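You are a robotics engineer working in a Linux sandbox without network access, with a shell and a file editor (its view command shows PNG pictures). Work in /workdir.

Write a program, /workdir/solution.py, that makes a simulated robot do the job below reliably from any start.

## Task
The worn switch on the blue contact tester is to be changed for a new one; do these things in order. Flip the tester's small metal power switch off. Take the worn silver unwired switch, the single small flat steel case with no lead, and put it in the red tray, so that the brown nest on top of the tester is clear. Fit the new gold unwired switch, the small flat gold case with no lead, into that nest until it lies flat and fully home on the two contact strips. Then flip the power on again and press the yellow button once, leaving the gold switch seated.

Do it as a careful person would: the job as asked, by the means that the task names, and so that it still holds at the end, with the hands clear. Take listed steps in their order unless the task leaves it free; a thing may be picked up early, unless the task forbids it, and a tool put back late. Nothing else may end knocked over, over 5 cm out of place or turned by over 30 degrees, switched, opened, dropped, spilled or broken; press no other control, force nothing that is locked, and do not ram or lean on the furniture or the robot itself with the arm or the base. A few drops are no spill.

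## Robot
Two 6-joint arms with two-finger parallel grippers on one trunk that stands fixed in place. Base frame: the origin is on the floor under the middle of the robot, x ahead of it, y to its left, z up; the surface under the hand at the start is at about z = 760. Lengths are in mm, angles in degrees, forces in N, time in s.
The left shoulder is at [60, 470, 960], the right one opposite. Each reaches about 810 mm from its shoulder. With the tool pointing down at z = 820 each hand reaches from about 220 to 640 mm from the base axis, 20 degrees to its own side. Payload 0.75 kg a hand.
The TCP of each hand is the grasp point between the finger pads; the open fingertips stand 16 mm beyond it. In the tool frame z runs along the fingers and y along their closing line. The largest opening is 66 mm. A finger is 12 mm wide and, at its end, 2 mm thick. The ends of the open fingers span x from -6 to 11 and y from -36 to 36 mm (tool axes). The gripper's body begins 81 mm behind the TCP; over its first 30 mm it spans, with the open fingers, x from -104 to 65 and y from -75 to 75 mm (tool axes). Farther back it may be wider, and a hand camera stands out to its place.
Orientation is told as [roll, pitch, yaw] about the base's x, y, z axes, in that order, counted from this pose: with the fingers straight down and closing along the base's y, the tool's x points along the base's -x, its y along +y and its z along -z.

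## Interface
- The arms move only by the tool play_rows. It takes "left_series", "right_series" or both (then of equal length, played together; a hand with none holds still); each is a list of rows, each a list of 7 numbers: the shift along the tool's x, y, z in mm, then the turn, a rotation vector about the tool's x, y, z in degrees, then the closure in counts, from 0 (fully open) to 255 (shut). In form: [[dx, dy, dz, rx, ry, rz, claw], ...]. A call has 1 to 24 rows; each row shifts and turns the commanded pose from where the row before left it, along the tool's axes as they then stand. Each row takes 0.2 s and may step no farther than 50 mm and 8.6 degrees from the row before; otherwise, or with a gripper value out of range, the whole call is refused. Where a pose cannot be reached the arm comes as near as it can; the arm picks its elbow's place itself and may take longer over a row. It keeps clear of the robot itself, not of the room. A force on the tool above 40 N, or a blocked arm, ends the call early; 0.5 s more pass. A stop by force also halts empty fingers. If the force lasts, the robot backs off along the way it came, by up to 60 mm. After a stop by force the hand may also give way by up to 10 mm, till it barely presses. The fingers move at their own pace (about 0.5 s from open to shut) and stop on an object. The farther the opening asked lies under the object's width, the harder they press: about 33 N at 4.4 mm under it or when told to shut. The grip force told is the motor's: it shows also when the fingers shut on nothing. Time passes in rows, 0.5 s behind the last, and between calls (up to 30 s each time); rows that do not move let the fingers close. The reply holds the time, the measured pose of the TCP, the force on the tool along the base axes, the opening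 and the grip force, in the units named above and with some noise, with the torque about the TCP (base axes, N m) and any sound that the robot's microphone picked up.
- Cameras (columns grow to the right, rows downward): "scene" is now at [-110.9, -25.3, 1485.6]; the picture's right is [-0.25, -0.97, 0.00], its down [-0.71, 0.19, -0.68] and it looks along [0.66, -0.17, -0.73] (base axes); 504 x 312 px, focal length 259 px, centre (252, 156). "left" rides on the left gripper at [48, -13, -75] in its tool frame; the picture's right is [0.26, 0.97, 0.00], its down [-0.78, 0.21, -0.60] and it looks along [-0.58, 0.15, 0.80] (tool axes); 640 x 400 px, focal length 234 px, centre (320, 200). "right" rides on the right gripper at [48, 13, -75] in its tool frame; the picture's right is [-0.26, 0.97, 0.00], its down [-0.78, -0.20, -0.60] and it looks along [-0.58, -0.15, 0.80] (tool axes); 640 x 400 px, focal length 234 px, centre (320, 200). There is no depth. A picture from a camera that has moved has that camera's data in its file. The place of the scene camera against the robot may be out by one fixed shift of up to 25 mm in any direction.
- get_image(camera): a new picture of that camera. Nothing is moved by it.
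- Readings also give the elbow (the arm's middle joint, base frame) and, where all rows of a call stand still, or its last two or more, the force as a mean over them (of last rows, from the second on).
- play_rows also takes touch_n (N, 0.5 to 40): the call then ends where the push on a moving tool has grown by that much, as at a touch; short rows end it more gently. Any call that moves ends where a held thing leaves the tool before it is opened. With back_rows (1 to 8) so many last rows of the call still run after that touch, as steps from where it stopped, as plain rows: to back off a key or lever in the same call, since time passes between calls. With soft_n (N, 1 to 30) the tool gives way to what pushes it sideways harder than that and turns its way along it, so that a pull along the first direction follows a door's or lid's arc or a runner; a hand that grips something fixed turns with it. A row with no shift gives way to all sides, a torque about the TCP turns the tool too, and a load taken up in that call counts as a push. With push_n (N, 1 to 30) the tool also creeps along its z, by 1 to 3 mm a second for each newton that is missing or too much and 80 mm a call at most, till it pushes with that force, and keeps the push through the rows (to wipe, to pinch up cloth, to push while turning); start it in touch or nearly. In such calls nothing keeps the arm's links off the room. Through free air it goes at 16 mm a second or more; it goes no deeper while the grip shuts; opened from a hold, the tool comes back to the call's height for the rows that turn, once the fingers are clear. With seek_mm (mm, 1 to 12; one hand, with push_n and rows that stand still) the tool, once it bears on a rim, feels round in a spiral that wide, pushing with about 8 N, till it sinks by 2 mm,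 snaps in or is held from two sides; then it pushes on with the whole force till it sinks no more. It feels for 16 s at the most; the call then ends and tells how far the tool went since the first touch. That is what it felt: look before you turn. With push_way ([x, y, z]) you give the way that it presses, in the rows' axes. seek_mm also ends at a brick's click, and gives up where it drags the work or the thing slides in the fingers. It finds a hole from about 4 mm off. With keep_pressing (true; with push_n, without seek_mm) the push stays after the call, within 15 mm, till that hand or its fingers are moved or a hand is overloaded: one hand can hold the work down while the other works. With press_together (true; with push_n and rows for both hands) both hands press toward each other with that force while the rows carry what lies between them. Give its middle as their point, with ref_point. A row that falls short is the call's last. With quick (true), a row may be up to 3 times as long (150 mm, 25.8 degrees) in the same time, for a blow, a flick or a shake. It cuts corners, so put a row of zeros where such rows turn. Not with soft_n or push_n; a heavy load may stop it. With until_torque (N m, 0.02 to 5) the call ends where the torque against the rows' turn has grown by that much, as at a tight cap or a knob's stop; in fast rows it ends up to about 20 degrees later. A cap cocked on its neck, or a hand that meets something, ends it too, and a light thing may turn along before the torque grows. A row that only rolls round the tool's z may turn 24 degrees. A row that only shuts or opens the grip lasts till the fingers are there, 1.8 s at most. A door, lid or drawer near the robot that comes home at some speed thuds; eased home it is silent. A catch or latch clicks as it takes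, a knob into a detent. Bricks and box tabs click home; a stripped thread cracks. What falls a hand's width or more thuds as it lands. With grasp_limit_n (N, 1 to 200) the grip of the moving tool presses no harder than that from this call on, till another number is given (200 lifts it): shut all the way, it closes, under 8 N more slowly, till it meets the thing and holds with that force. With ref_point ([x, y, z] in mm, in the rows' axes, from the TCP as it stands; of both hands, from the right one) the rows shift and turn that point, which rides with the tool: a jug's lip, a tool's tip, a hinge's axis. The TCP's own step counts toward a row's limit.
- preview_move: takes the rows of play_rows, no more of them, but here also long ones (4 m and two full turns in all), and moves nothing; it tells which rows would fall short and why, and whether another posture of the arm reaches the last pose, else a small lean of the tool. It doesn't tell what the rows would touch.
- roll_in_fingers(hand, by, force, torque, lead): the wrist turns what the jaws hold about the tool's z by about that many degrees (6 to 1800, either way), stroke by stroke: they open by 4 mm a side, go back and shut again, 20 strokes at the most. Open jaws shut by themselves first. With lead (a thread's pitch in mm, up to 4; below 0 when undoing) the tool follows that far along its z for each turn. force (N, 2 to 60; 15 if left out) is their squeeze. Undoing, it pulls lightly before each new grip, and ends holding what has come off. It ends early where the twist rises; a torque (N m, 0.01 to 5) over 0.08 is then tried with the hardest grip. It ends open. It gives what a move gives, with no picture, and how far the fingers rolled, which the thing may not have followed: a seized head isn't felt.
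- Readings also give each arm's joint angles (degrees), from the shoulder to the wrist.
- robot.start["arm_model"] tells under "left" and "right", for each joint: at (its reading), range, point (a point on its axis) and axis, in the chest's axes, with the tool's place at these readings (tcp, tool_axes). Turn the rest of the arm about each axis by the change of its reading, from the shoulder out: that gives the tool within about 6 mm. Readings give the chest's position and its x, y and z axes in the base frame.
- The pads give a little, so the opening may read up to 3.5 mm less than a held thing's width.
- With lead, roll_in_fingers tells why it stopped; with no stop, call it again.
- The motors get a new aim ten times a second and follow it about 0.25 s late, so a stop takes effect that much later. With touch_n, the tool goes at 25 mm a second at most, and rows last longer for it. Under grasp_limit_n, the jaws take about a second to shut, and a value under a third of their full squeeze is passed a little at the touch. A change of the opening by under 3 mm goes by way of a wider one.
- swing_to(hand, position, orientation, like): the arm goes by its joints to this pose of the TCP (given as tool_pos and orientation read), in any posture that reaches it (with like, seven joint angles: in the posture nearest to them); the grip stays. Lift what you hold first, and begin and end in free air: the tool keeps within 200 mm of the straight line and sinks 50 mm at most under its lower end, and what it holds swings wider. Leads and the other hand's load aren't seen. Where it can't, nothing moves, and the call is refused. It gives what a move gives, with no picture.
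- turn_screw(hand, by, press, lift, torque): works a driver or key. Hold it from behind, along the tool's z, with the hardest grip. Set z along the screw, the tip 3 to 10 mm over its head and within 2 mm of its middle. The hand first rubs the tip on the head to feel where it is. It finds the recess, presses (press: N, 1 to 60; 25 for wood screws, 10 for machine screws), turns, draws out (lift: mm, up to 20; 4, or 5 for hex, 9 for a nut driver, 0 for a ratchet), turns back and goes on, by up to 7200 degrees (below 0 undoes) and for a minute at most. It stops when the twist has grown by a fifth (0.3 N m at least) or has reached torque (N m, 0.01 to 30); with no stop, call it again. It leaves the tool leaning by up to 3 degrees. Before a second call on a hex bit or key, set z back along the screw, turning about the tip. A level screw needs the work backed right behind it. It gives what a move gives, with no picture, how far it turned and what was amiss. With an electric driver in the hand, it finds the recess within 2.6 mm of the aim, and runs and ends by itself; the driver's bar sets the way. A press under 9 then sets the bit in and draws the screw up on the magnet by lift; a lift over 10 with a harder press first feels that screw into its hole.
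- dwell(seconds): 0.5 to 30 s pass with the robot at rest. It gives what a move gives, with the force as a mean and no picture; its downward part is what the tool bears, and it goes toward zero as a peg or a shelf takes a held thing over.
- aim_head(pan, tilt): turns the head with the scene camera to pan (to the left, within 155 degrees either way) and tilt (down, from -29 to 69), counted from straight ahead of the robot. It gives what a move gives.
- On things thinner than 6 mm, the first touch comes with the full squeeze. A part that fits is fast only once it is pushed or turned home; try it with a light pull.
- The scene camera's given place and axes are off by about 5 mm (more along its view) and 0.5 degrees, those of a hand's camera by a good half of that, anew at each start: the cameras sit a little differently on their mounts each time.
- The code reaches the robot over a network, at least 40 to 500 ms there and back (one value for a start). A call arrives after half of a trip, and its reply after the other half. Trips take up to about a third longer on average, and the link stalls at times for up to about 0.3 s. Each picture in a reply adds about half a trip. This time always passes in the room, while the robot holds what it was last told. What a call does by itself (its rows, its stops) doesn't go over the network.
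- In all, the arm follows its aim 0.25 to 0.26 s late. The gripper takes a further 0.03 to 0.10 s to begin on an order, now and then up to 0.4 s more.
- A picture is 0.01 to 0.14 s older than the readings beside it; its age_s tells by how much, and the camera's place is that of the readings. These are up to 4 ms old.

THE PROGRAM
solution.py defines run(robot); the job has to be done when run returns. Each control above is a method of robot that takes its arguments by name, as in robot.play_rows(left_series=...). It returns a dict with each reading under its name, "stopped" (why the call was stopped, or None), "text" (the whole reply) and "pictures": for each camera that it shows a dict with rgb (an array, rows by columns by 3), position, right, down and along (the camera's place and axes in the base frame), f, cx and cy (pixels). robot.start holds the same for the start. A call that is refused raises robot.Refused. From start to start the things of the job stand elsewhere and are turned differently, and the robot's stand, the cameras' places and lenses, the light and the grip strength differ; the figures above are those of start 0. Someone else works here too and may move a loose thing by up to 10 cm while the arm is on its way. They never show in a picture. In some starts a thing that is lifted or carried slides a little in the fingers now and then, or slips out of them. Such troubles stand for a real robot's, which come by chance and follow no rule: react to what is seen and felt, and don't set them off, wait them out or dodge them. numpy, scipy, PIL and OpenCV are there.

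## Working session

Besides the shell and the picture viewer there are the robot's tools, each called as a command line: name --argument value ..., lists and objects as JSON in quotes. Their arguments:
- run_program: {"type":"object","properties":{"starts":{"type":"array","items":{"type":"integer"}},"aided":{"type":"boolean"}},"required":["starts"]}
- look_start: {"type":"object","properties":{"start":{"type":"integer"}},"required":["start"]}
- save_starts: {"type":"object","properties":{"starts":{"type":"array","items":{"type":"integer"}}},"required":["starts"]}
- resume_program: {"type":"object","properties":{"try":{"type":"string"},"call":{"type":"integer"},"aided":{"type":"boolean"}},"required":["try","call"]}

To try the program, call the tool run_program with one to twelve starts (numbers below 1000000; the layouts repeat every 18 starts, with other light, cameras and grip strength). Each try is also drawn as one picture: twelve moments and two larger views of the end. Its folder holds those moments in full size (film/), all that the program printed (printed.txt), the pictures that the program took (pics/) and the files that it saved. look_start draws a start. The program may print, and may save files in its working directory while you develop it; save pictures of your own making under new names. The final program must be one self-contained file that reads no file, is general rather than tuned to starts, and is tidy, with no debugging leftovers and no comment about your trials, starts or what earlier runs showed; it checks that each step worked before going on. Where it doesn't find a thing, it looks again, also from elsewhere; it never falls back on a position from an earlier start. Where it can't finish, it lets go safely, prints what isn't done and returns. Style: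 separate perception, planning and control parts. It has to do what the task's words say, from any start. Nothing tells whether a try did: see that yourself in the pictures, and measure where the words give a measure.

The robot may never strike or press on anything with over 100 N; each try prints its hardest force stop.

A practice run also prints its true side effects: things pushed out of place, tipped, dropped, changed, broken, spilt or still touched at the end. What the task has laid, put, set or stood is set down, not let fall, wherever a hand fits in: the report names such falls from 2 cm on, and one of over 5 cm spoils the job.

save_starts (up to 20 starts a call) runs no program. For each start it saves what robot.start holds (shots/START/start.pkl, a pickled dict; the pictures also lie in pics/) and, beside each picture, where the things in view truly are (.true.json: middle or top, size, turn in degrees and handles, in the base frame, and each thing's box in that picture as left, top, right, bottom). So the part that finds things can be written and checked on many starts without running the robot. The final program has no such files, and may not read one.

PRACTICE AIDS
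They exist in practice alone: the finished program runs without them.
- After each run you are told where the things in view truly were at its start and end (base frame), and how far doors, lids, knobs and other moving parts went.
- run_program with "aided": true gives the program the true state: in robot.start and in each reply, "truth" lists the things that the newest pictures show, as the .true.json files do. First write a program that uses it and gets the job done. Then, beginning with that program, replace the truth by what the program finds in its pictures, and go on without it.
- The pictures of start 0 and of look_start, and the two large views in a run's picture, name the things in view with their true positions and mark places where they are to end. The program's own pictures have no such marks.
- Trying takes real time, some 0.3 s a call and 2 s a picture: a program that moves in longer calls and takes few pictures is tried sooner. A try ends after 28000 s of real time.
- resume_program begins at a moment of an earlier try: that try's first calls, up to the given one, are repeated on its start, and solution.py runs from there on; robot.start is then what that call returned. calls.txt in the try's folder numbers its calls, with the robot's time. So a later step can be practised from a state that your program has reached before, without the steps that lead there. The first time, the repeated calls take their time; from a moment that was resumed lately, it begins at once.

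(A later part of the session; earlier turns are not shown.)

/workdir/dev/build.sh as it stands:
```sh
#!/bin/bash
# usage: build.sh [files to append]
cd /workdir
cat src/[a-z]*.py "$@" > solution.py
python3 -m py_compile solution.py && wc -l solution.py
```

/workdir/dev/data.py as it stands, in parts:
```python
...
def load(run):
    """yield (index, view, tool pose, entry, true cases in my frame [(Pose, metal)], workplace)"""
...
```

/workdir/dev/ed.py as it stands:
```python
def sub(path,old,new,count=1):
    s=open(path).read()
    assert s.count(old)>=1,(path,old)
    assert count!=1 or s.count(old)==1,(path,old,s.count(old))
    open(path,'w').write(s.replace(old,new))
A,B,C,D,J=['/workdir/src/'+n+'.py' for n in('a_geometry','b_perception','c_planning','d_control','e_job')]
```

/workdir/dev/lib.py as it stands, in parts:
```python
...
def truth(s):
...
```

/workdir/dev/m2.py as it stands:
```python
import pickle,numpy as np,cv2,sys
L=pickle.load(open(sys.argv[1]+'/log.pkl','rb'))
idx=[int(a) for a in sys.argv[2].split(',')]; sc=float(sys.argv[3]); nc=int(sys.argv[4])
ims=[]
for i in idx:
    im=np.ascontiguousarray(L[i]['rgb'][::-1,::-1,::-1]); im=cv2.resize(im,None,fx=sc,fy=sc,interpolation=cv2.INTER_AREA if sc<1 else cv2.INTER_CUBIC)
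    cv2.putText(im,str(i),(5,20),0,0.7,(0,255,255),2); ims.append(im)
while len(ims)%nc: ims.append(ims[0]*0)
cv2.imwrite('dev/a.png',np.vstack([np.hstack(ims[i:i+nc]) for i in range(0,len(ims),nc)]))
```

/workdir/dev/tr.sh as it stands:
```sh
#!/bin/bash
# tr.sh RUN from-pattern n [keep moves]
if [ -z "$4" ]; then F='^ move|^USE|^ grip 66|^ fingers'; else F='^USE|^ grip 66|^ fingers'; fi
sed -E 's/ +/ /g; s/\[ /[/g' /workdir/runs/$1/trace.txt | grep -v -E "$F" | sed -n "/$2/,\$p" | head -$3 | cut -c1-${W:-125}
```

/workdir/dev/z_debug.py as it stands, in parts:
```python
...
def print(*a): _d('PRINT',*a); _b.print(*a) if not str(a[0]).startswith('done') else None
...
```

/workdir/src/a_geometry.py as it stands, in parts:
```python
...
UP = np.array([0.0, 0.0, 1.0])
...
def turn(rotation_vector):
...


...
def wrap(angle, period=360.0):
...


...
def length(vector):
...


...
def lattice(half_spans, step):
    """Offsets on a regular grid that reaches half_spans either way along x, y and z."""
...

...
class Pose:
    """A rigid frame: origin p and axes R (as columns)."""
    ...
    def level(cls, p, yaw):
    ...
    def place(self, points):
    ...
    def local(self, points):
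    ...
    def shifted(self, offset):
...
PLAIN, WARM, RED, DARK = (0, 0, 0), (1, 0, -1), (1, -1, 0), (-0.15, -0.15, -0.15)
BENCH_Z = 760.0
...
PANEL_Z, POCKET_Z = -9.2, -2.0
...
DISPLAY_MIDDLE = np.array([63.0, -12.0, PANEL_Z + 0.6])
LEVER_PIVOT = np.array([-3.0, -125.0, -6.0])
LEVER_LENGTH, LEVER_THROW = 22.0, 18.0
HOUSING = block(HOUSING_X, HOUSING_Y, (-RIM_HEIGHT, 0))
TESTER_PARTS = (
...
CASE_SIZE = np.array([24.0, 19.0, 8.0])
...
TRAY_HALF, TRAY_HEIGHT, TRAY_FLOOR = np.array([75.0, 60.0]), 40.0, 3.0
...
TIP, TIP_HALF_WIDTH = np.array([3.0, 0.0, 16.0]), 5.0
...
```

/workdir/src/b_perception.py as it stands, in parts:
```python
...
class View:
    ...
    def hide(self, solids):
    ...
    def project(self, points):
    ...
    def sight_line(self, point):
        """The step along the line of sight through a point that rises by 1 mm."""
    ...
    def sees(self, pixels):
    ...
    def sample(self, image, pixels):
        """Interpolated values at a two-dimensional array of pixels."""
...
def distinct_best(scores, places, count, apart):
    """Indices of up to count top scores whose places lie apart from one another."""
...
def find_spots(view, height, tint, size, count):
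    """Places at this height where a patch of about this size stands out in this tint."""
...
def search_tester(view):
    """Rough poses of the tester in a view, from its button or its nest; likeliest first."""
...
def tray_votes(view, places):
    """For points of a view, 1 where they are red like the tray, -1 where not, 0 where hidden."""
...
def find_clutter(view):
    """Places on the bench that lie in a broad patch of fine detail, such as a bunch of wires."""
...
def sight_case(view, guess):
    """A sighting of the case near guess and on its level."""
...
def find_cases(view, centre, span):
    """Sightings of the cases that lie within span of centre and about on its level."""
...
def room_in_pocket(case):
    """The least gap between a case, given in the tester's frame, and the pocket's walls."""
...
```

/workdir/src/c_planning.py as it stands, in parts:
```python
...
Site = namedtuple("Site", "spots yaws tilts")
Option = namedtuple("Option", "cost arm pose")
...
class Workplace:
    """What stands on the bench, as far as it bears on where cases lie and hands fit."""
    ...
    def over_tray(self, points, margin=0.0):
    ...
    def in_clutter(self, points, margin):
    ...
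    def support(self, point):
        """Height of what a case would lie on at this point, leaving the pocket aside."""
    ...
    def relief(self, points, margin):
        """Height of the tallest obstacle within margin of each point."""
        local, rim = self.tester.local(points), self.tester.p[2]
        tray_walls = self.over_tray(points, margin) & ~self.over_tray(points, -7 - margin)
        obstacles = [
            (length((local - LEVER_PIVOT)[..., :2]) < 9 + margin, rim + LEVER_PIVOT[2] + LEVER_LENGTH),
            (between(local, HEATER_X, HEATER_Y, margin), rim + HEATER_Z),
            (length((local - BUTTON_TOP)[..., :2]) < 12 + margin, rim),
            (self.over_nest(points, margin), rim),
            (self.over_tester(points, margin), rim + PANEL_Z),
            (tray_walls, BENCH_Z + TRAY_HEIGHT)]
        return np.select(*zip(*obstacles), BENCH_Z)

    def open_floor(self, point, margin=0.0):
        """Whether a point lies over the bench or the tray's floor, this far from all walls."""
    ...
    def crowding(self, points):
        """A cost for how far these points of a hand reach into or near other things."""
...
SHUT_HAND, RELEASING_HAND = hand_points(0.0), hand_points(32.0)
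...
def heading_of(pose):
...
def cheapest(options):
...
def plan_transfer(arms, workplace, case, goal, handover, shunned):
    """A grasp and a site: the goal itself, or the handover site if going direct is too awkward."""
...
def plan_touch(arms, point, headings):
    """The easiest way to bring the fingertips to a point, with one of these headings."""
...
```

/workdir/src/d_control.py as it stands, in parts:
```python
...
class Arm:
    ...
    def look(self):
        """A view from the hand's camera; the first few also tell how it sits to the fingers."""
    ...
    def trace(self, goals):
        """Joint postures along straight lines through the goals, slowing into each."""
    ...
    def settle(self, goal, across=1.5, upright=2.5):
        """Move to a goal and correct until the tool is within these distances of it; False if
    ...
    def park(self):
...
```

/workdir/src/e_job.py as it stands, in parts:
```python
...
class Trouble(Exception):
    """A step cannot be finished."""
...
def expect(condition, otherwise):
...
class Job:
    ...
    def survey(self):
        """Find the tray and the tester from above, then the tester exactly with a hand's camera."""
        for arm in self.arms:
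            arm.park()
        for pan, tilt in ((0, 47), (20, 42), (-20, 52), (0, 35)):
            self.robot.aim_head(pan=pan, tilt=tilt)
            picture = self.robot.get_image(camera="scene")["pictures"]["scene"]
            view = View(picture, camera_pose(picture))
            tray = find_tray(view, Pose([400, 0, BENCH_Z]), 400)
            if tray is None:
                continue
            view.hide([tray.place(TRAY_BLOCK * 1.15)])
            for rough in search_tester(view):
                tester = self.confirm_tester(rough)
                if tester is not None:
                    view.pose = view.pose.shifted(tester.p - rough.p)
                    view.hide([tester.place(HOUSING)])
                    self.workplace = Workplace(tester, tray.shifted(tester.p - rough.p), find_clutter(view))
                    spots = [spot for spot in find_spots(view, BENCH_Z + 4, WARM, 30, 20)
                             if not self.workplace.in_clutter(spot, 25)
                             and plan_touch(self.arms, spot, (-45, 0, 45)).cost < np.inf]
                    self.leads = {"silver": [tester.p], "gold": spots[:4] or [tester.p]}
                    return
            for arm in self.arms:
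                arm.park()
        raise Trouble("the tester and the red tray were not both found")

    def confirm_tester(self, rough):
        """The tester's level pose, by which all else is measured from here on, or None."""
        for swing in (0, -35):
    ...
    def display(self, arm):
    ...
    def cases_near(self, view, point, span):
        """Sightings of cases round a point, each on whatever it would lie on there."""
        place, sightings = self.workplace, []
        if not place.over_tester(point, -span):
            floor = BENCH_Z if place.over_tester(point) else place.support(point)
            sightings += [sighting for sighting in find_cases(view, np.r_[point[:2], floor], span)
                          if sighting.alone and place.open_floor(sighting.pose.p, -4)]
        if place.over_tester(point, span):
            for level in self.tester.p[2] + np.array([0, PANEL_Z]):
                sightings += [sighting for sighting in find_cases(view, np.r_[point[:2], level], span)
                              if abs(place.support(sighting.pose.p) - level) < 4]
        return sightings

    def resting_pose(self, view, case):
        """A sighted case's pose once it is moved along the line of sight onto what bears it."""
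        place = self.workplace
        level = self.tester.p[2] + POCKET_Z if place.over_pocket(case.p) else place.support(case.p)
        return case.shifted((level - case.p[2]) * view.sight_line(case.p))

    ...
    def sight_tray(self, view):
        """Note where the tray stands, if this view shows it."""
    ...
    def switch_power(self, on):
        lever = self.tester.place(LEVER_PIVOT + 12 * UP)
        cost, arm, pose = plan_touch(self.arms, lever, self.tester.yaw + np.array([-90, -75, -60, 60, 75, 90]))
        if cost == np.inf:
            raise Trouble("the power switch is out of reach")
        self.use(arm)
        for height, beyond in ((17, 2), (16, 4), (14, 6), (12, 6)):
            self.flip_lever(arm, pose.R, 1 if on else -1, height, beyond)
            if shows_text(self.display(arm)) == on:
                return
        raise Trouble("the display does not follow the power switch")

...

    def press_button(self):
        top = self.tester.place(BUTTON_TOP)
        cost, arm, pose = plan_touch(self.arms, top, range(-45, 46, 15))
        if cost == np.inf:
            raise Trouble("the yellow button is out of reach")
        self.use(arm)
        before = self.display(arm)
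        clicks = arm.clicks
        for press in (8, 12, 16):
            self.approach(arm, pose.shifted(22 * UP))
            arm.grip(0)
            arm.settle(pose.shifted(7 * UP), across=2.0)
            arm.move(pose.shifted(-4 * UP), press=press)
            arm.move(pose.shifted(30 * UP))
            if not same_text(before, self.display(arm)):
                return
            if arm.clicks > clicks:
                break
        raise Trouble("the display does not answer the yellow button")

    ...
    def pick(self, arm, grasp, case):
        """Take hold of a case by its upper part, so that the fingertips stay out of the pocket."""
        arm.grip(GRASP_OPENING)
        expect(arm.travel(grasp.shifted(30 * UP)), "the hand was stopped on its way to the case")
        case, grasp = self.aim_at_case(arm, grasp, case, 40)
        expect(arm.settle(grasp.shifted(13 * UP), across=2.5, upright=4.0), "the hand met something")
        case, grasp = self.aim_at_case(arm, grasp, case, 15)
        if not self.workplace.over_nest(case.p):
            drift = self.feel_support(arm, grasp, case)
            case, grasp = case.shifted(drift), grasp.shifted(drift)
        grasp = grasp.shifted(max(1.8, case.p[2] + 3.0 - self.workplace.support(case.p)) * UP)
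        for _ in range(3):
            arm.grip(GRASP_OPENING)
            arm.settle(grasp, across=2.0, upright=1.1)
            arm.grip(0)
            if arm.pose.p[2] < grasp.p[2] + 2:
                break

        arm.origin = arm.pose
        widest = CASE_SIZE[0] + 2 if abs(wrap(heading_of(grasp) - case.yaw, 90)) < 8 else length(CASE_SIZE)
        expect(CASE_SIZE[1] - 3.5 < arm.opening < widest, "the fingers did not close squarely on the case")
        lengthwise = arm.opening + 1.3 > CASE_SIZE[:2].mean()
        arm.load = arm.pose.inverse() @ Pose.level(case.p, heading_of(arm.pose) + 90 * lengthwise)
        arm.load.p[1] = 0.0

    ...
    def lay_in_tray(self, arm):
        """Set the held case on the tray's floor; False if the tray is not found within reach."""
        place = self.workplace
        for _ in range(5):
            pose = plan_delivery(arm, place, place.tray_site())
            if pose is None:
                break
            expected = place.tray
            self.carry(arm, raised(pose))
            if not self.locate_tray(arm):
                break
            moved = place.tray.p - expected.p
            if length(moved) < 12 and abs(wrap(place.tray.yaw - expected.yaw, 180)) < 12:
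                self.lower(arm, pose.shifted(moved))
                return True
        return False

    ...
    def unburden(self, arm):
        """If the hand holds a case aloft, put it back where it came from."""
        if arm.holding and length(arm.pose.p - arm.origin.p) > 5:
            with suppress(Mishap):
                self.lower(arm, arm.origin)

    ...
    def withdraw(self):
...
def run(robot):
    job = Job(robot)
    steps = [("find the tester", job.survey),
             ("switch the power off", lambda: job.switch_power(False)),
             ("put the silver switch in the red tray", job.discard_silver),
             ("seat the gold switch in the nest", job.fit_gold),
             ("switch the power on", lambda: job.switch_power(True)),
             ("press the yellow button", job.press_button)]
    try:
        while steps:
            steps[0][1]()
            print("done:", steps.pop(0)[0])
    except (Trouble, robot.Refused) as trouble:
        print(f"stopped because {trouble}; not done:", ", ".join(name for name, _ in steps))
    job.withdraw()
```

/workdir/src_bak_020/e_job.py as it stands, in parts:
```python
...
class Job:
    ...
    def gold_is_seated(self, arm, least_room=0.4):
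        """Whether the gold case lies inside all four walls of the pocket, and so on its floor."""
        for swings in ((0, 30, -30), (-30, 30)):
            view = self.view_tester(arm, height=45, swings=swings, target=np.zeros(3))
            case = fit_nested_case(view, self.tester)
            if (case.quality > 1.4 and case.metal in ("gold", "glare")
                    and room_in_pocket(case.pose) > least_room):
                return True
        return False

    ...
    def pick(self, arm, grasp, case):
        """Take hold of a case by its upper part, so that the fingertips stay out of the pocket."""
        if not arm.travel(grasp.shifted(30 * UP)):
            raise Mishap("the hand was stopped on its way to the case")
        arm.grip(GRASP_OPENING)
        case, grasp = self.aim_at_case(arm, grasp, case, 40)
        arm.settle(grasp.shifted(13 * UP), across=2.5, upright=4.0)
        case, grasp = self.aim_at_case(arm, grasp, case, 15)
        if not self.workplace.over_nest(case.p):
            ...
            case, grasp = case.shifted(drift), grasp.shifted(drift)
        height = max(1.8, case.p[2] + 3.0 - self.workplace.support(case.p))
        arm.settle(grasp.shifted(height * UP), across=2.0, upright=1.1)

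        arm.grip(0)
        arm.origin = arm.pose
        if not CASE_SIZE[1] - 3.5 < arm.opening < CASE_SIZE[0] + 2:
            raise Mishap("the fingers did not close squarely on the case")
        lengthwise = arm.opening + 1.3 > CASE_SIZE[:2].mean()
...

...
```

```bash
cd /workdir; W=150 dev/tr.sh 027_start24 'LOCATE gold' 30 m
```

```text
LOCATE gold
 move t92.5 r tip[-280.4 -41.5 41.2] h0 l0 w65.7 miss [1.1 -1.8 -1.8] 
 look#13 r tip[-280.5 -41.4 41.3] h0 l0 w65.7
 cases 760 | [-237. -49.7 -72. ] y166.7 t0.0 q1.96 gold 
FOUND [-237. -49.7 -72. ] y166.7 t0.0 q1.96 gold
PLAN 117 ('left', -105, 32, 'skew', 0) direct
 move t97.8 r tip[-224.5 -385.2 208.2] h0 l1 w65.7 miss [-1.3 -3.1 0.2] 
 move t102.0 l tip[-89.5 -14.9 114.3] h-30 l19 w65.9 miss [0.8 -0. -7.4] 
 look#14 l tip[-88.2 -13.6 114.2] h-30 l20 w65.9
 correct [5.7 -5.8 -1.1] [1.6 -0.3 -2.9] doubt 45
 move t107.5 l tip[-83.9 -42.1 68.1] h-15 l29 w65.9 miss [-0.7 2.2 -9.4] 
 look#15 l tip[-84.5 -41.7 67. ] h-15 l29 w65.9
 correct [0.1 -0.6 1.6] [-0.3 -0.1 -0.2] doubt 8
PICK
 grip 48 l tip[-84.4 -42.7 68.2] h-15 l29 w48.1
 move t120.0 l tip[-237.9 -47.6 -46.2] h-105 l32 w48.1 miss [-0.9 2. -6.8] 
 look#16 l tip[-237. -47.1 -46.2] h-105 l32 w48.1
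PRINT gold switch: the case was not seen there; looking again
UNBURDEN
LET_GO
 move t123.7 l tip[-225.4 -2.9 36.7] h-105 l31 w48.1 miss [0.7 -1.1 -6.3] 
LOCATE gold
 move t131.3 l tip[-271.2 -73.8 43.2] h0 l1 w48.1 miss [1.6 0.8 0.2] 
 look#17 l tip[-271.4 -73.6 42.6] h0 l1 w65.9
 cases 760 | [-236.8 -49.2 -72. ] y165.7 t0.0 q1.70 gold 
 move t138.3 l tip[-238.5 -58.7 39.9] h-15 l1 w65.9 miss [-0.9 1.4 -3.1] 
 look#18 l tip[-238.4 -58. 40.3] h-15 l0 w65.9
 tray None
 cases 760 | [-236. -49. -72.] y166.7 t0.0 q1.83 gold 
 move t143.7 l tip[-268.6 -74.5 45.2] h-0 l1 w65.9 miss [1.7 0.1 2.2] 
```

```bash
cd /workdir; python3 dev/m2.py runs/027_start24 13,16,17,18 1 2; cat dev/data.py; cat dev/t38.py
```

```text
exec(open('/workdir/dev/lib.py').read())
import os
def load(run):
    """yield (index, view, tool pose, entry, true cases in my frame [(Pose, metal)], workplace)"""
    L=pickle.load(open(run+'/log.pkl','rb')); T=Pose(*pickle.load(open(run+'/tester.pkl','rb')))
    nest=next(t for e in L for t in (e['truth'] or []) if t['name']=='tester nest')
    M=T@Pose.level(np.array(nest['top'])+[0,0,2],nest['yaw']+90).inverse()
    tray=None
    for i,e in enumerate(L):
        v=View(dict(rgb=e['rgb'],f=e['f'],cx=e['c'][0]+.5,cy=e['c'][1]+.5),Pose(*e['pose']))
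        tool=v.pose@Pose(*e['tool_cam'])
        v.hide([tool.place(f) for h in FINGER_HULLS for f in both_fingers(h,e['opening'])])
        cases=[(M@Pose.level(np.array(t['centre'])-[0,0,4],t['yaw']),t['tilt']) for t in e['truth'] if t['name']=='unwired switch']
        for t in e['truth']:
            if t['name']=='parts tray': tray=M@Pose.level(np.array(t['centre'])-[0,0,20],t['yaw'])
        yield i,v,tool,e,cases,Workplace(T,tray or Pose([0,-900,760]),np.zeros((1,3)))
exec(open('/workdir/dev/data.py').read())
# find_cases against the truth on logged views (tester-tracked views and bench views of runs with the joint calibration)
stat={'nest':[],'bench':[]}
for run in sys.argv[1:]:
    for i,v,tool,e,cases,W in load(run):
        if e['opening']<40 or not e['calls']: continue
        job=Job.__new__(Job); job.workplace=W
        for c,tilt in cases:
            if length((c.p-e['calls'][0][0])[:2])>45: continue
            S=[s for s in job.cases_near(v,c.p,40)]
            k='nest' if W.over_tester(c.p) else 'bench'
            if not S: print(run[5:],i,'none',metal_of(v,c),end=' | '); continue
            b=max(S,key=lambda s:s.quality); p=job.resting_pose(v,b.pose)
            stat[k].append((length((p.p-c.p)[:2]),abs(wrap(p.yaw-c.yaw,90)),abs(wrap(p.yaw-c.yaw,180))>45,b.quality))
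            if stat[k][-1][0]>(3 if k=='nest' else 9) or stat[k][-1][2]: print(run[5:],i,k,(p.p-c.p)[:2].round(),round(wrap(p.yaw-c.yaw,180)),b.metal,f'{b.quality:.2f}',end=' | ')
for k,x in stat.items(): x=np.array(x); print('\n',k,len(x),np.percentile(x[:,0],[50,90,100]),np.percentile(x[:,1],[50,90,100]),x[:,2].sum(),np.percentile(x[:,3],[0,10,50]))
```

View /workdir/dev/a.png

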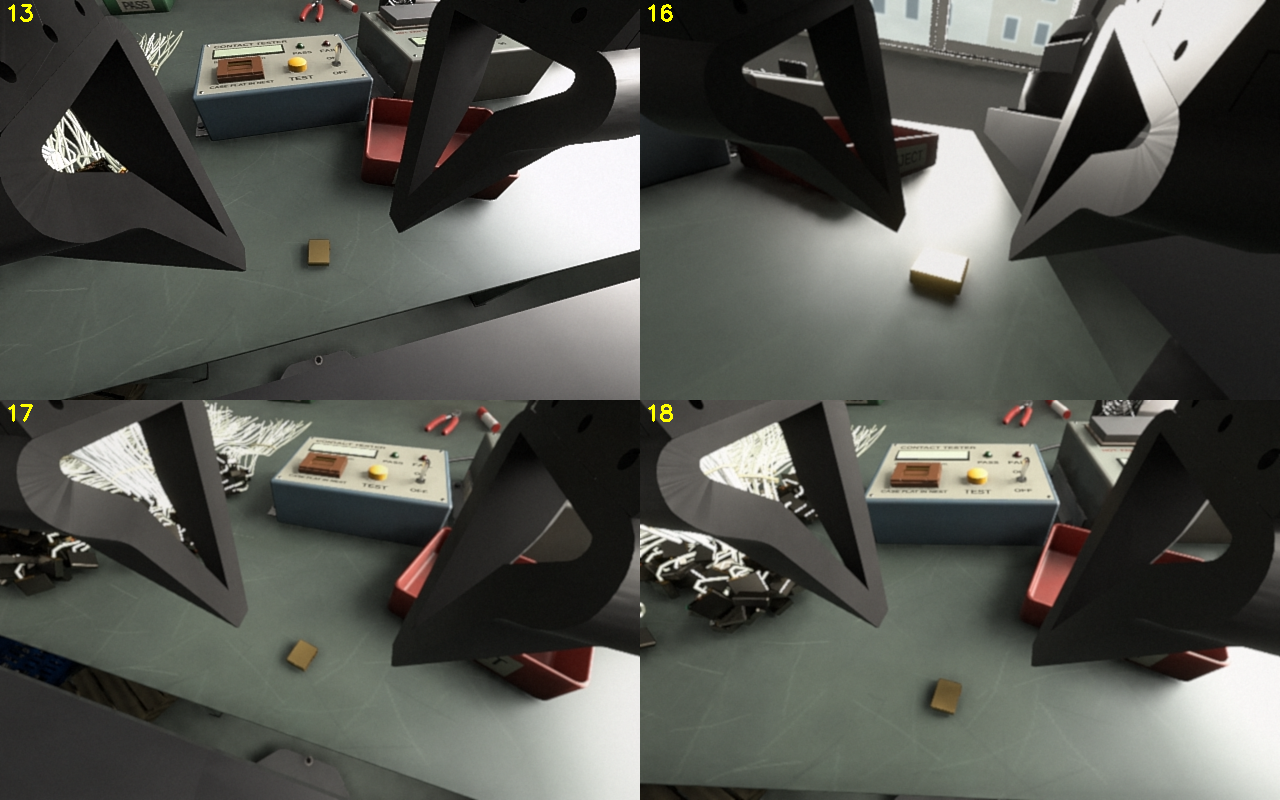

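```bash
cd /workdir; cp -r src src_bak_027; cat > dev/lint.py <<'E'
import ast,re,collections,glob
s=''.join(open(f).read() for f in sorted(glob.glob('/workdir/src/[a-z]*.py')))
t=ast.parse(s)
words=collections.Counter()
for n in ast.walk(t):
    if isinstance(n,ast.Name) and isinstance(n.ctx,ast.Load): words[n.id]+=1
    if isinstance(n,ast.Attribute) and isinstance(n.ctx,ast.Load): words[n.attr]+=1
    if isinstance(n,ast.keyword): words[n.arg]+=1
for n in ast.walk(t):
    names=[]
    if isinstance(n,(ast.FunctionDef,ast.ClassDef)): names=[n.name]
    if isinstance(n,(ast.Import,ast.ImportFrom)): names=[a.asname or a.name for a in n.names]
    if isinstance(n,ast.Name) and isinstance(n.ctx,ast.Store): names=[n.id]
    if isinstance(n,ast.Attribute) and isinstance(n.ctx,ast.Store): names=[n.attr]
    for k in names:
        if not words[k] and not k.startswith('_') and k!='run': print('unused',k,n.lineno)
    if isinstance(n,ast.FunctionDef):
        loads={m.id for m in ast.walk(n) if isinstance(m,ast.Name) and isinstance(m.ctx,ast.Load)}
        for k in [a.arg for a in n.args.args]+[m.id for m in ast.walk(n) if isinstance(m,ast.Name) and isinstance(m.ctx,ast.Store)]:
            if k not in loads and k not in('_','self'): print('unused local',n.name,k)
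for i,l in enumerate(s.split('\n'),1):
    if len(l)>100: print(i,len(l),l.strip()[:150])
E
python3 dev/lint.py
```

```text
unused LEVER_THROW 139
177 103 SIGHT_LINE = np.linspace([18, 0, -2], [34, 0, -48], 6)  # from a case between the fingers to the camera
507 103 cover = cv2.blur(np.maximum(tray_votes(view, places), 0), (21, 21), borderType=cv2.BORDER_CONSTANT)
521 110 score -= 0.4 * (np.minimum(length(centres - expected.p), 60) + abs(wrap(yaw - expected.yaw, 180)) / 2)
552 103 score *= (cv2.blur(view.sees(pixels) * 1.0, (9, 13)) > 0.9) & (length(places - centre) <= span)
556 107 return [poses[index] for index in distinct_best(scores, np.array([pose.p for pose in poses]), 6, 10.0)]
564 111 steps = view.sample(view.detail, pixels + 1.5 * normals) - view.sample(view.detail, pixels - 1.5 * normals)
566 106 rough = length(view.sample(view.detail, view.project(face + offsets[:, None]))).mean(1, keepdims=True)
622 104 either_way = [sight_case(view, Pose.level(rough.p, rough.yaw + quarter)) for quarter in (0, 90)]
662 103 guesses = [Pose(load.place(middle), turn([0, tilt, 0]) @ load.R) @ Pose(-middle) for tilt in tilts]
794 103 (length((local - LEVER_PIVOT)[..., :2]) < 9 + margin, rim + LEVER_PIVOT[2] + LEVER_LENGTH),
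815 104 return Site([(self.tester.place(POCKET_Z * UP), 0)], self.tester.yaw + np.array([90, 270]), [0])
819 103 spots = [(self.tray.place(offset + TRAY_FLOOR * UP), length(offset) / 4) for offset in offsets]
893 109 best = cheapest([best, Option(cost + workplace.crowding(pose.place(RELEASING_HAND)), arm, pose)])
901 103 return pose and pose.shifted(pose.R @ (TIP - arm.load.p) - UP * TIP_HALF_WIDTH * abs(pose.R[2, 0]))
950 104 likely = [leads[index] for index in distinct_best(-np.arange(len(leads)), np.array(leads), 4, 30.0)]
1292 108 self.workplace = Workplace(tester, tray.shifted(tester.p - rough.p), find_clutter(view))
1330 102 """A view for which the tester has set the arm's pose right, or None if it is not made out."""
1380 102 sightings += [sighting for sighting in find_cases(view, np.r_[point[:2], level], span)
1464 102 return place.over_tray(case.p, 60) and self.sight_tray(arm.look()) and place.over_tray(case.p)
1471 106 if case.quality > 1.4 and case.metal in ("gold", "glare") and room_in_pocket(case.pose) > 0.4:
1479 111 cost, arm, pose = plan_touch(self.arms, lever, self.tester.yaw + np.array([-90, -75, -60, 60, 75, 90]))
1497 108 return Pose(self.tester.place(LEVER_PIVOT + [way * along, 0, height + rise]) - axes @ pad, axes)
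1562 101 expect(arm.settle(grasp.shifted(13 * UP), across=2.5, upright=4.0), "the hand met something")
1576 107 widest = CASE_SIZE[0] + 2 if abs(wrap(heading_of(grasp) - case.yaw, 90)) < 8 else length(CASE_SIZE)
1577 107 expect(CASE_SIZE[1] - 3.5 < arm.opening < widest, "the fingers did not close squarely on the case")
1633 101 """The tool's pose that centres the held case in the pocket, and the room that it has now."""
1639 104 case = case.shifted((POCKET_Z / 2 - self.tester.local(case.p)[2]) * view.sight_line(case.p))
1682 108 (cost, arm, grasp), site = plan_transfer(self.arms, place, case, goal_site(), handover, shunned)
```

```bash
cd /workdir; cat > /tmp/e4.py <<'E'
exec(open('dev/ed.py').read())
sub(A,'''LEVER_PIVOT = np.array([-3.0, -125.0, -6.0])
LEVER_LENGTH, LEVER_THROW = 22.0, 18.0
''','''LEVER_PIVOT, LEVER_LENGTH = np.array([-3.0, -125.0, -6.0]), 22.0
''')
sub(A,'''SIGHT_LINE = np.linspace([18, 0, -2], [34, 0, -48], 6)  # from a case between the fingers to the camera
''','''SIGHT_LINE = np.linspace([18, 0, -2], [34, 0, -48], 6)  # from between the pads to the camera
''')
sub(B,'''    cover = cv2.blur(np.maximum(tray_votes(view, places), 0), (21, 21), borderType=cv2.BORDER_CONSTANT)
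''','''    red = np.maximum(tray_votes(view, places), 0)
    cover = cv2.blur(red, (21, 21), borderType=cv2.BORDER_CONSTANT)
''')
sub(B,'''        score -= 0.4 * (np.minimum(length(centres - expected.p), 60) + abs(wrap(yaw - expected.yaw, 180)) / 2)
''','''        score -= 0.4 * np.minimum(length(centres - expected.p), 60)
        score -= 0.2 * abs(wrap(yaw - expected.yaw, 180))
''')
sub(B,'''        score *= (cv2.blur(view.sees(pixels) * 1.0, (9, 13)) > 0.9) & (length(places - centre) <= span)
''','''        in_sight = cv2.blur(view.sees(pixels) * 1.0, (9, 13)) > 0.9
        score *= in_sight & (length(places - centre) <= span)
''')
sub(B,'''    return [poses[index] for index in distinct_best(scores, np.array([pose.p for pose in poses]), 6, 10.0)]
''','''    best = distinct_best(scores, np.array([pose.p for pose in poses]), 6, 10.0)
    return [poses[index] for index in best]
''')
sub(B,'''    steps = view.sample(view.detail, pixels + 1.5 * normals) - view.sample(view.detail, pixels - 1.5 * normals)
    face = pose.place(lattice((9, 6, 0), 3.0) + CASE_SIZE[2] * UP)
    rough = length(view.sample(view.detail, view.project(face + offsets[:, None]))).mean(1, keepdims=True)
    evidence = np.where(view.sees(pixels), length(steps) / (length(steps) + 0.1 + rough), 0.3)
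''','''    steps = length(view.sample(view.detail, pixels + 1.5 * normals)
                   - view.sample(view.detail, pixels - 1.5 * normals))
    faces = pose.place(lattice((9, 6, 0), 3.0) + CASE_SIZE[2] * UP) + offsets[:, None]
    rough = length(view.sample(view.detail, view.project(faces))).mean(1, keepdims=True)
    evidence = np.where(view.sees(pixels), steps / (steps + 0.1 + rough), 0.3)
''')
sub(B,'''        either_way = [sight_case(view, Pose.level(rough.p, rough.yaw + quarter)) for quarter in (0, 90)]
''','''        either_way = [sight_case(view, Pose.level(rough.p, rough.yaw + yaw)) for yaw in (0, 90)]
''')
sub(B,'''    guesses = [Pose(load.place(middle), turn([0, tilt, 0]) @ load.R) @ Pose(-middle) for tilt in tilts]
''','''    guesses = [Pose(load.place(middle), turn([0, tilt, 0]) @ load.R) @ Pose(-middle)
               for tilt in tilts]
''')
sub(C,'''        obstacles = [
            (length((local - LEVER_PIVOT)[..., :2]) < 9 + margin, rim + LEVER_PIVOT[2] + LEVER_LENGTH),
''','''        lever_top = rim + LEVER_PIVOT[2] + LEVER_LENGTH
        obstacles = [
            (length((local - LEVER_PIVOT)[..., :2]) < 9 + margin, lever_top),
''')
sub(C,'''        return Site([(self.tester.place(POCKET_Z * UP), 0)], self.tester.yaw + np.array([90, 270]), [0])
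''','''        yaws = self.tester.yaw + np.array([90, 270])
        return Site([(self.tester.place(POCKET_Z * UP), 0)], yaws, [0])
''')
sub(C,'''        spots = [(self.tray.place(offset + TRAY_FLOOR * UP), length(offset) / 4) for offset in offsets]
''','''        spots = list(zip(self.tray.place(offsets + TRAY_FLOOR * UP), length(offsets) / 4))
''')
sub(C,'''            best = cheapest([best, Option(cost + workplace.crowding(pose.place(RELEASING_HAND)), arm, pose)])
''','''            crowding = workplace.crowding(pose.place(RELEASING_HAND))
            best = cheapest([best, Option(cost + crowding, arm, pose)])
''')
sub(C,'''    return pose and pose.shifted(pose.R @ (TIP - arm.load.p) - UP * TIP_HALF_WIDTH * abs(pose.R[2, 0]))
''','''    if pose is None:
        return None
    return pose.shifted(pose.R @ (TIP - arm.load.p) - UP * TIP_HALF_WIDTH * abs(pose.R[2, 0]))
''')
sub(C,'''    likely = [leads[index] for index in distinct_best(-np.arange(len(leads)), np.array(leads), 4, 30.0)]
''','''    leads = np.array(leads)
    likely = leads[distinct_best(-np.arange(len(leads)), leads, 4, 30.0)]
''')
sub(J,'''            for rough in search_tester(view):
                tester = self.confirm_tester(rough)
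                if tester is not None:
                    view.pose = view.pose.shifted(tester.p - rough.p)
                    view.hide([tester.place(HOUSING)])
                    self.workplace = Workplace(tester, tray.shifted(tester.p - rough.p), find_clutter(view))
                    spots = [spot for spot in find_spots(view, BENCH_Z + 4, WARM, 30, 20)
                             if not self.workplace.in_clutter(spot, 25)
                             and plan_touch(self.arms, spot, (-45, 0, 45)).cost < np.inf]
                    self.leads = {"silver": [tester.p], "gold": spots[:4] or [tester.p]}
                    return
            for arm in self.arms:
                arm.park()
        raise Trouble("the tester and the red tray were not both found")
''','''            for rough in search_tester(view):
                tester = self.confirm_tester(rough)
                if tester is not None:
                    view.pose = view.pose.shifted(tester.p - rough.p)
                    self.map_bench(view, tester, tray.shifted(tester.p - rough.p))
                    return
        raise Trouble("the tester and the red tray were not both found")

    def map_bench(self, view, tester, tray):
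        """Note the clutter in a view from above, and the spots that may be the gold case."""
        view.hide([tester.place(HOUSING)])
        self.workplace = Workplace(tester, tray, find_clutter(view))
        spots = [spot for spot in find_spots(view, BENCH_Z + 4, WARM, 30, 20)
                 if not self.workplace.in_clutter(spot, 25)
                 and plan_touch(self.arms, spot, (-45, 0, 45)).cost < np.inf]
        self.leads = {"silver": [tester.p], "gold": spots[:4] or [tester.p]}
''')
sub(J,'''        for arm in self.arms:
            arm.park()
        for pan, tilt in ((0, 47), (20, 42), (-20, 52), (0, 35)):
''','''        for pan, tilt in ((0, 47), (20, 42), (-20, 52), (0, 35)):
            for arm in self.arms:
                arm.park()
''')
sub(J,'''"""A view for which the tester has set the arm's pose right, or None if it is not made out."""''','''"""A view for which the tester has set the arm's pose right; None if it is not made out."""''')
sub(J,'''                sightings += [sighting for sighting in find_cases(view, np.r_[point[:2], level], span)
                              if abs(place.support(sighting.pose.p) - level) < 4]
''','''                found = find_cases(view, np.r_[point[:2], level], span)
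                sightings += [case for case in found if abs(place.support(case.pose.p) - level) < 4]
''')
sub(J,'''            sightings += [sighting for sighting in find_cases(view, np.r_[point[:2], floor], span)
                          if sighting.alone and place.open_floor(sighting.pose.p, -4)]
''','''            found = find_cases(view, np.r_[point[:2], floor], span)
            sightings += [case for case in found if case.alone and place.open_floor(case.pose.p, -4)]
''')
sub(J,'''        place = self.workplace
        return place.over_tray(case.p, 60) and self.sight_tray(arm.look()) and place.over_tray(case.p)
''','''        return (self.workplace.over_tray(case.p, 60) and self.sight_tray(arm.look())
                and self.workplace.over_tray(case.p))
''')
sub(J,'''            if case.quality > 1.4 and case.metal in ("gold", "glare") and room_in_pocket(case.pose) > 0.4:
''','''            if (case.quality > 1.4 and case.metal in ("gold", "glare")
                    and room_in_pocket(case.pose) > 0.4):
''')
sub(J,'''        lever = self.tester.place(LEVER_PIVOT + 12 * UP)
        cost, arm, pose = plan_touch(self.arms, lever, self.tester.yaw + np.array([-90, -75, -60, 60, 75, 90]))
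''','''        """Flip the lever, each time a little farther, until the display is lit or blank."""
        headings = self.tester.yaw + np.array([-90, -75, -60, 60, 75, 90])
        cost, arm, pose = plan_touch(self.arms, self.tester.place(LEVER_PIVOT + 12 * UP), headings)
''')
sub(J,'''            return Pose(self.tester.place(LEVER_PIVOT + [way * along, 0, height + rise]) - axes @ pad, axes)
''','''            point = self.tester.place(LEVER_PIVOT + [way * along, 0, height + rise])
            return Pose(point - axes @ pad, axes)
''')
sub(J,'''    def press_button(self):
''','''    def press_button(self):
        """Press the button; press again only if it has neither clicked nor changed the display."""
''')
sub(J,'''        expect(arm.settle(grasp.shifted(13 * UP), across=2.5, upright=4.0), "the hand met something")
''','''        expect(arm.settle(grasp.shifted(13 * UP), across=2.5, upright=4.0), "the hand was stopped")
''')
sub(J,'''        grasp = grasp.shifted(max(1.8, case.p[2] + 3.0 - self.workplace.support(case.p)) * UP)
        for _ in range(3):
''','''        height = max(1.8, case.p[2] + 3.0 - self.workplace.support(case.p))
        self.close_on(arm, grasp.shifted(height * UP), case)

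    def close_on(self, arm, grasp, case):
        """Shut the fingers on a case, anew if the hand has crept up, and note how it is held."""
        for _ in range(3):
''')
sub(J,'''                break

        arm.origin = arm.pose
        widest = CASE_SIZE[0] + 2 if abs(wrap(heading_of(grasp) - case.yaw, 90)) < 8 else length(CASE_SIZE)
        expect(CASE_SIZE[1] - 3.5 < arm.opening < widest, "the fingers did not close squarely on the case")
''','''                break
        arm.origin = arm.pose
        square = abs(wrap(heading_of(grasp) - case.yaw, 90)) < 8
        widest = CASE_SIZE[0] + 2 if square else length(CASE_SIZE)
        expect(CASE_SIZE[1] - 3.5 < arm.opening < widest, "the fingers did not close on the case")
''')
sub(J,'''"""The tool's pose that centres the held case in the pocket, and the room that it has now."""''','''"""The tool's pose that centres the held case in the pocket, and the room it has now."""''')
sub(J,'''            case = case.shifted((POCKET_Z / 2 - self.tester.local(case.p)[2]) * view.sight_line(case.p))
''','''            rise = POCKET_Z / 2 - self.tester.local(case.p)[2]
            case = case.shifted(rise * view.sight_line(case.p))
''')
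sub(J,'''            (cost, arm, grasp), site = plan_transfer(self.arms, place, case, goal_site(), handover, shunned)
''','''            (cost, arm, grasp), site = plan_transfer(
                self.arms, place, case, goal_site(), handover, shunned)
''')
sub(J,'''        if arm.holding and length(arm.pose.p - arm.origin.p) > 5:
''','''        if arm.holding and arm.origin and length(arm.pose.p - arm.origin.p) > 5:
''')
sub(J,'''        print(f"stopped because {trouble}; not done:", ", ".join(name for name, _ in steps))
    job.withdraw()
''','''        print(f"stopped because {trouble}; not done:", ", ".join(name for name, _ in steps))
    finally:
        job.withdraw()
''')
E
python3 /tmp/e4.py; python3 dev/lint.py;  dev/build.sh dev/z_debug.py
```

```text
1390 101 sightings += [case for case in found if case.alone and place.open_floor(case.pose.p, -4)]
1842 solution.py
```

```bash
cd /workdir; python3 - <<'E'
exec(open('dev/ed.py').read())
sub(J,'''            sightings += [case for case in found if case.alone and place.open_floor(case.pose.p, -4)]
''','''            sightings = [case for case in found if case.alone and place.open_floor(case.pose.p, -4)]
''')
E
python3 dev/lint.py; dev/build.sh dev/z_debug.py
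cat > dev/sum.sh <<'E'
#!/bin/bash
# one line per try: plan costs, retries, stops, seat room
for d in /workdir/runs/$1_start*; do
  t=$d/trace.txt
  echo "$(basename $d) plans $(grep '^PLAN ' $t | awk '{printf "%s%s ",$2,substr($NF,1,1)}') flips $(grep -c FLIP $t) grips $(grep -c 'grip 0' $t) looks $(grep -c 'look#' $t) stops $(grep -c STOP $t) trackfail $(grep -c 'TRACK FAIL' $t) room $(grep seated $t | sed -E 's/.*room (\S+).*/\1/' | tr '\n' ' ') clicks $(grep -c click $t) thud $(grep -c thud $t)"
done
E
chmod +x dev/sum.sh
```

```text
1842 solution.py
```

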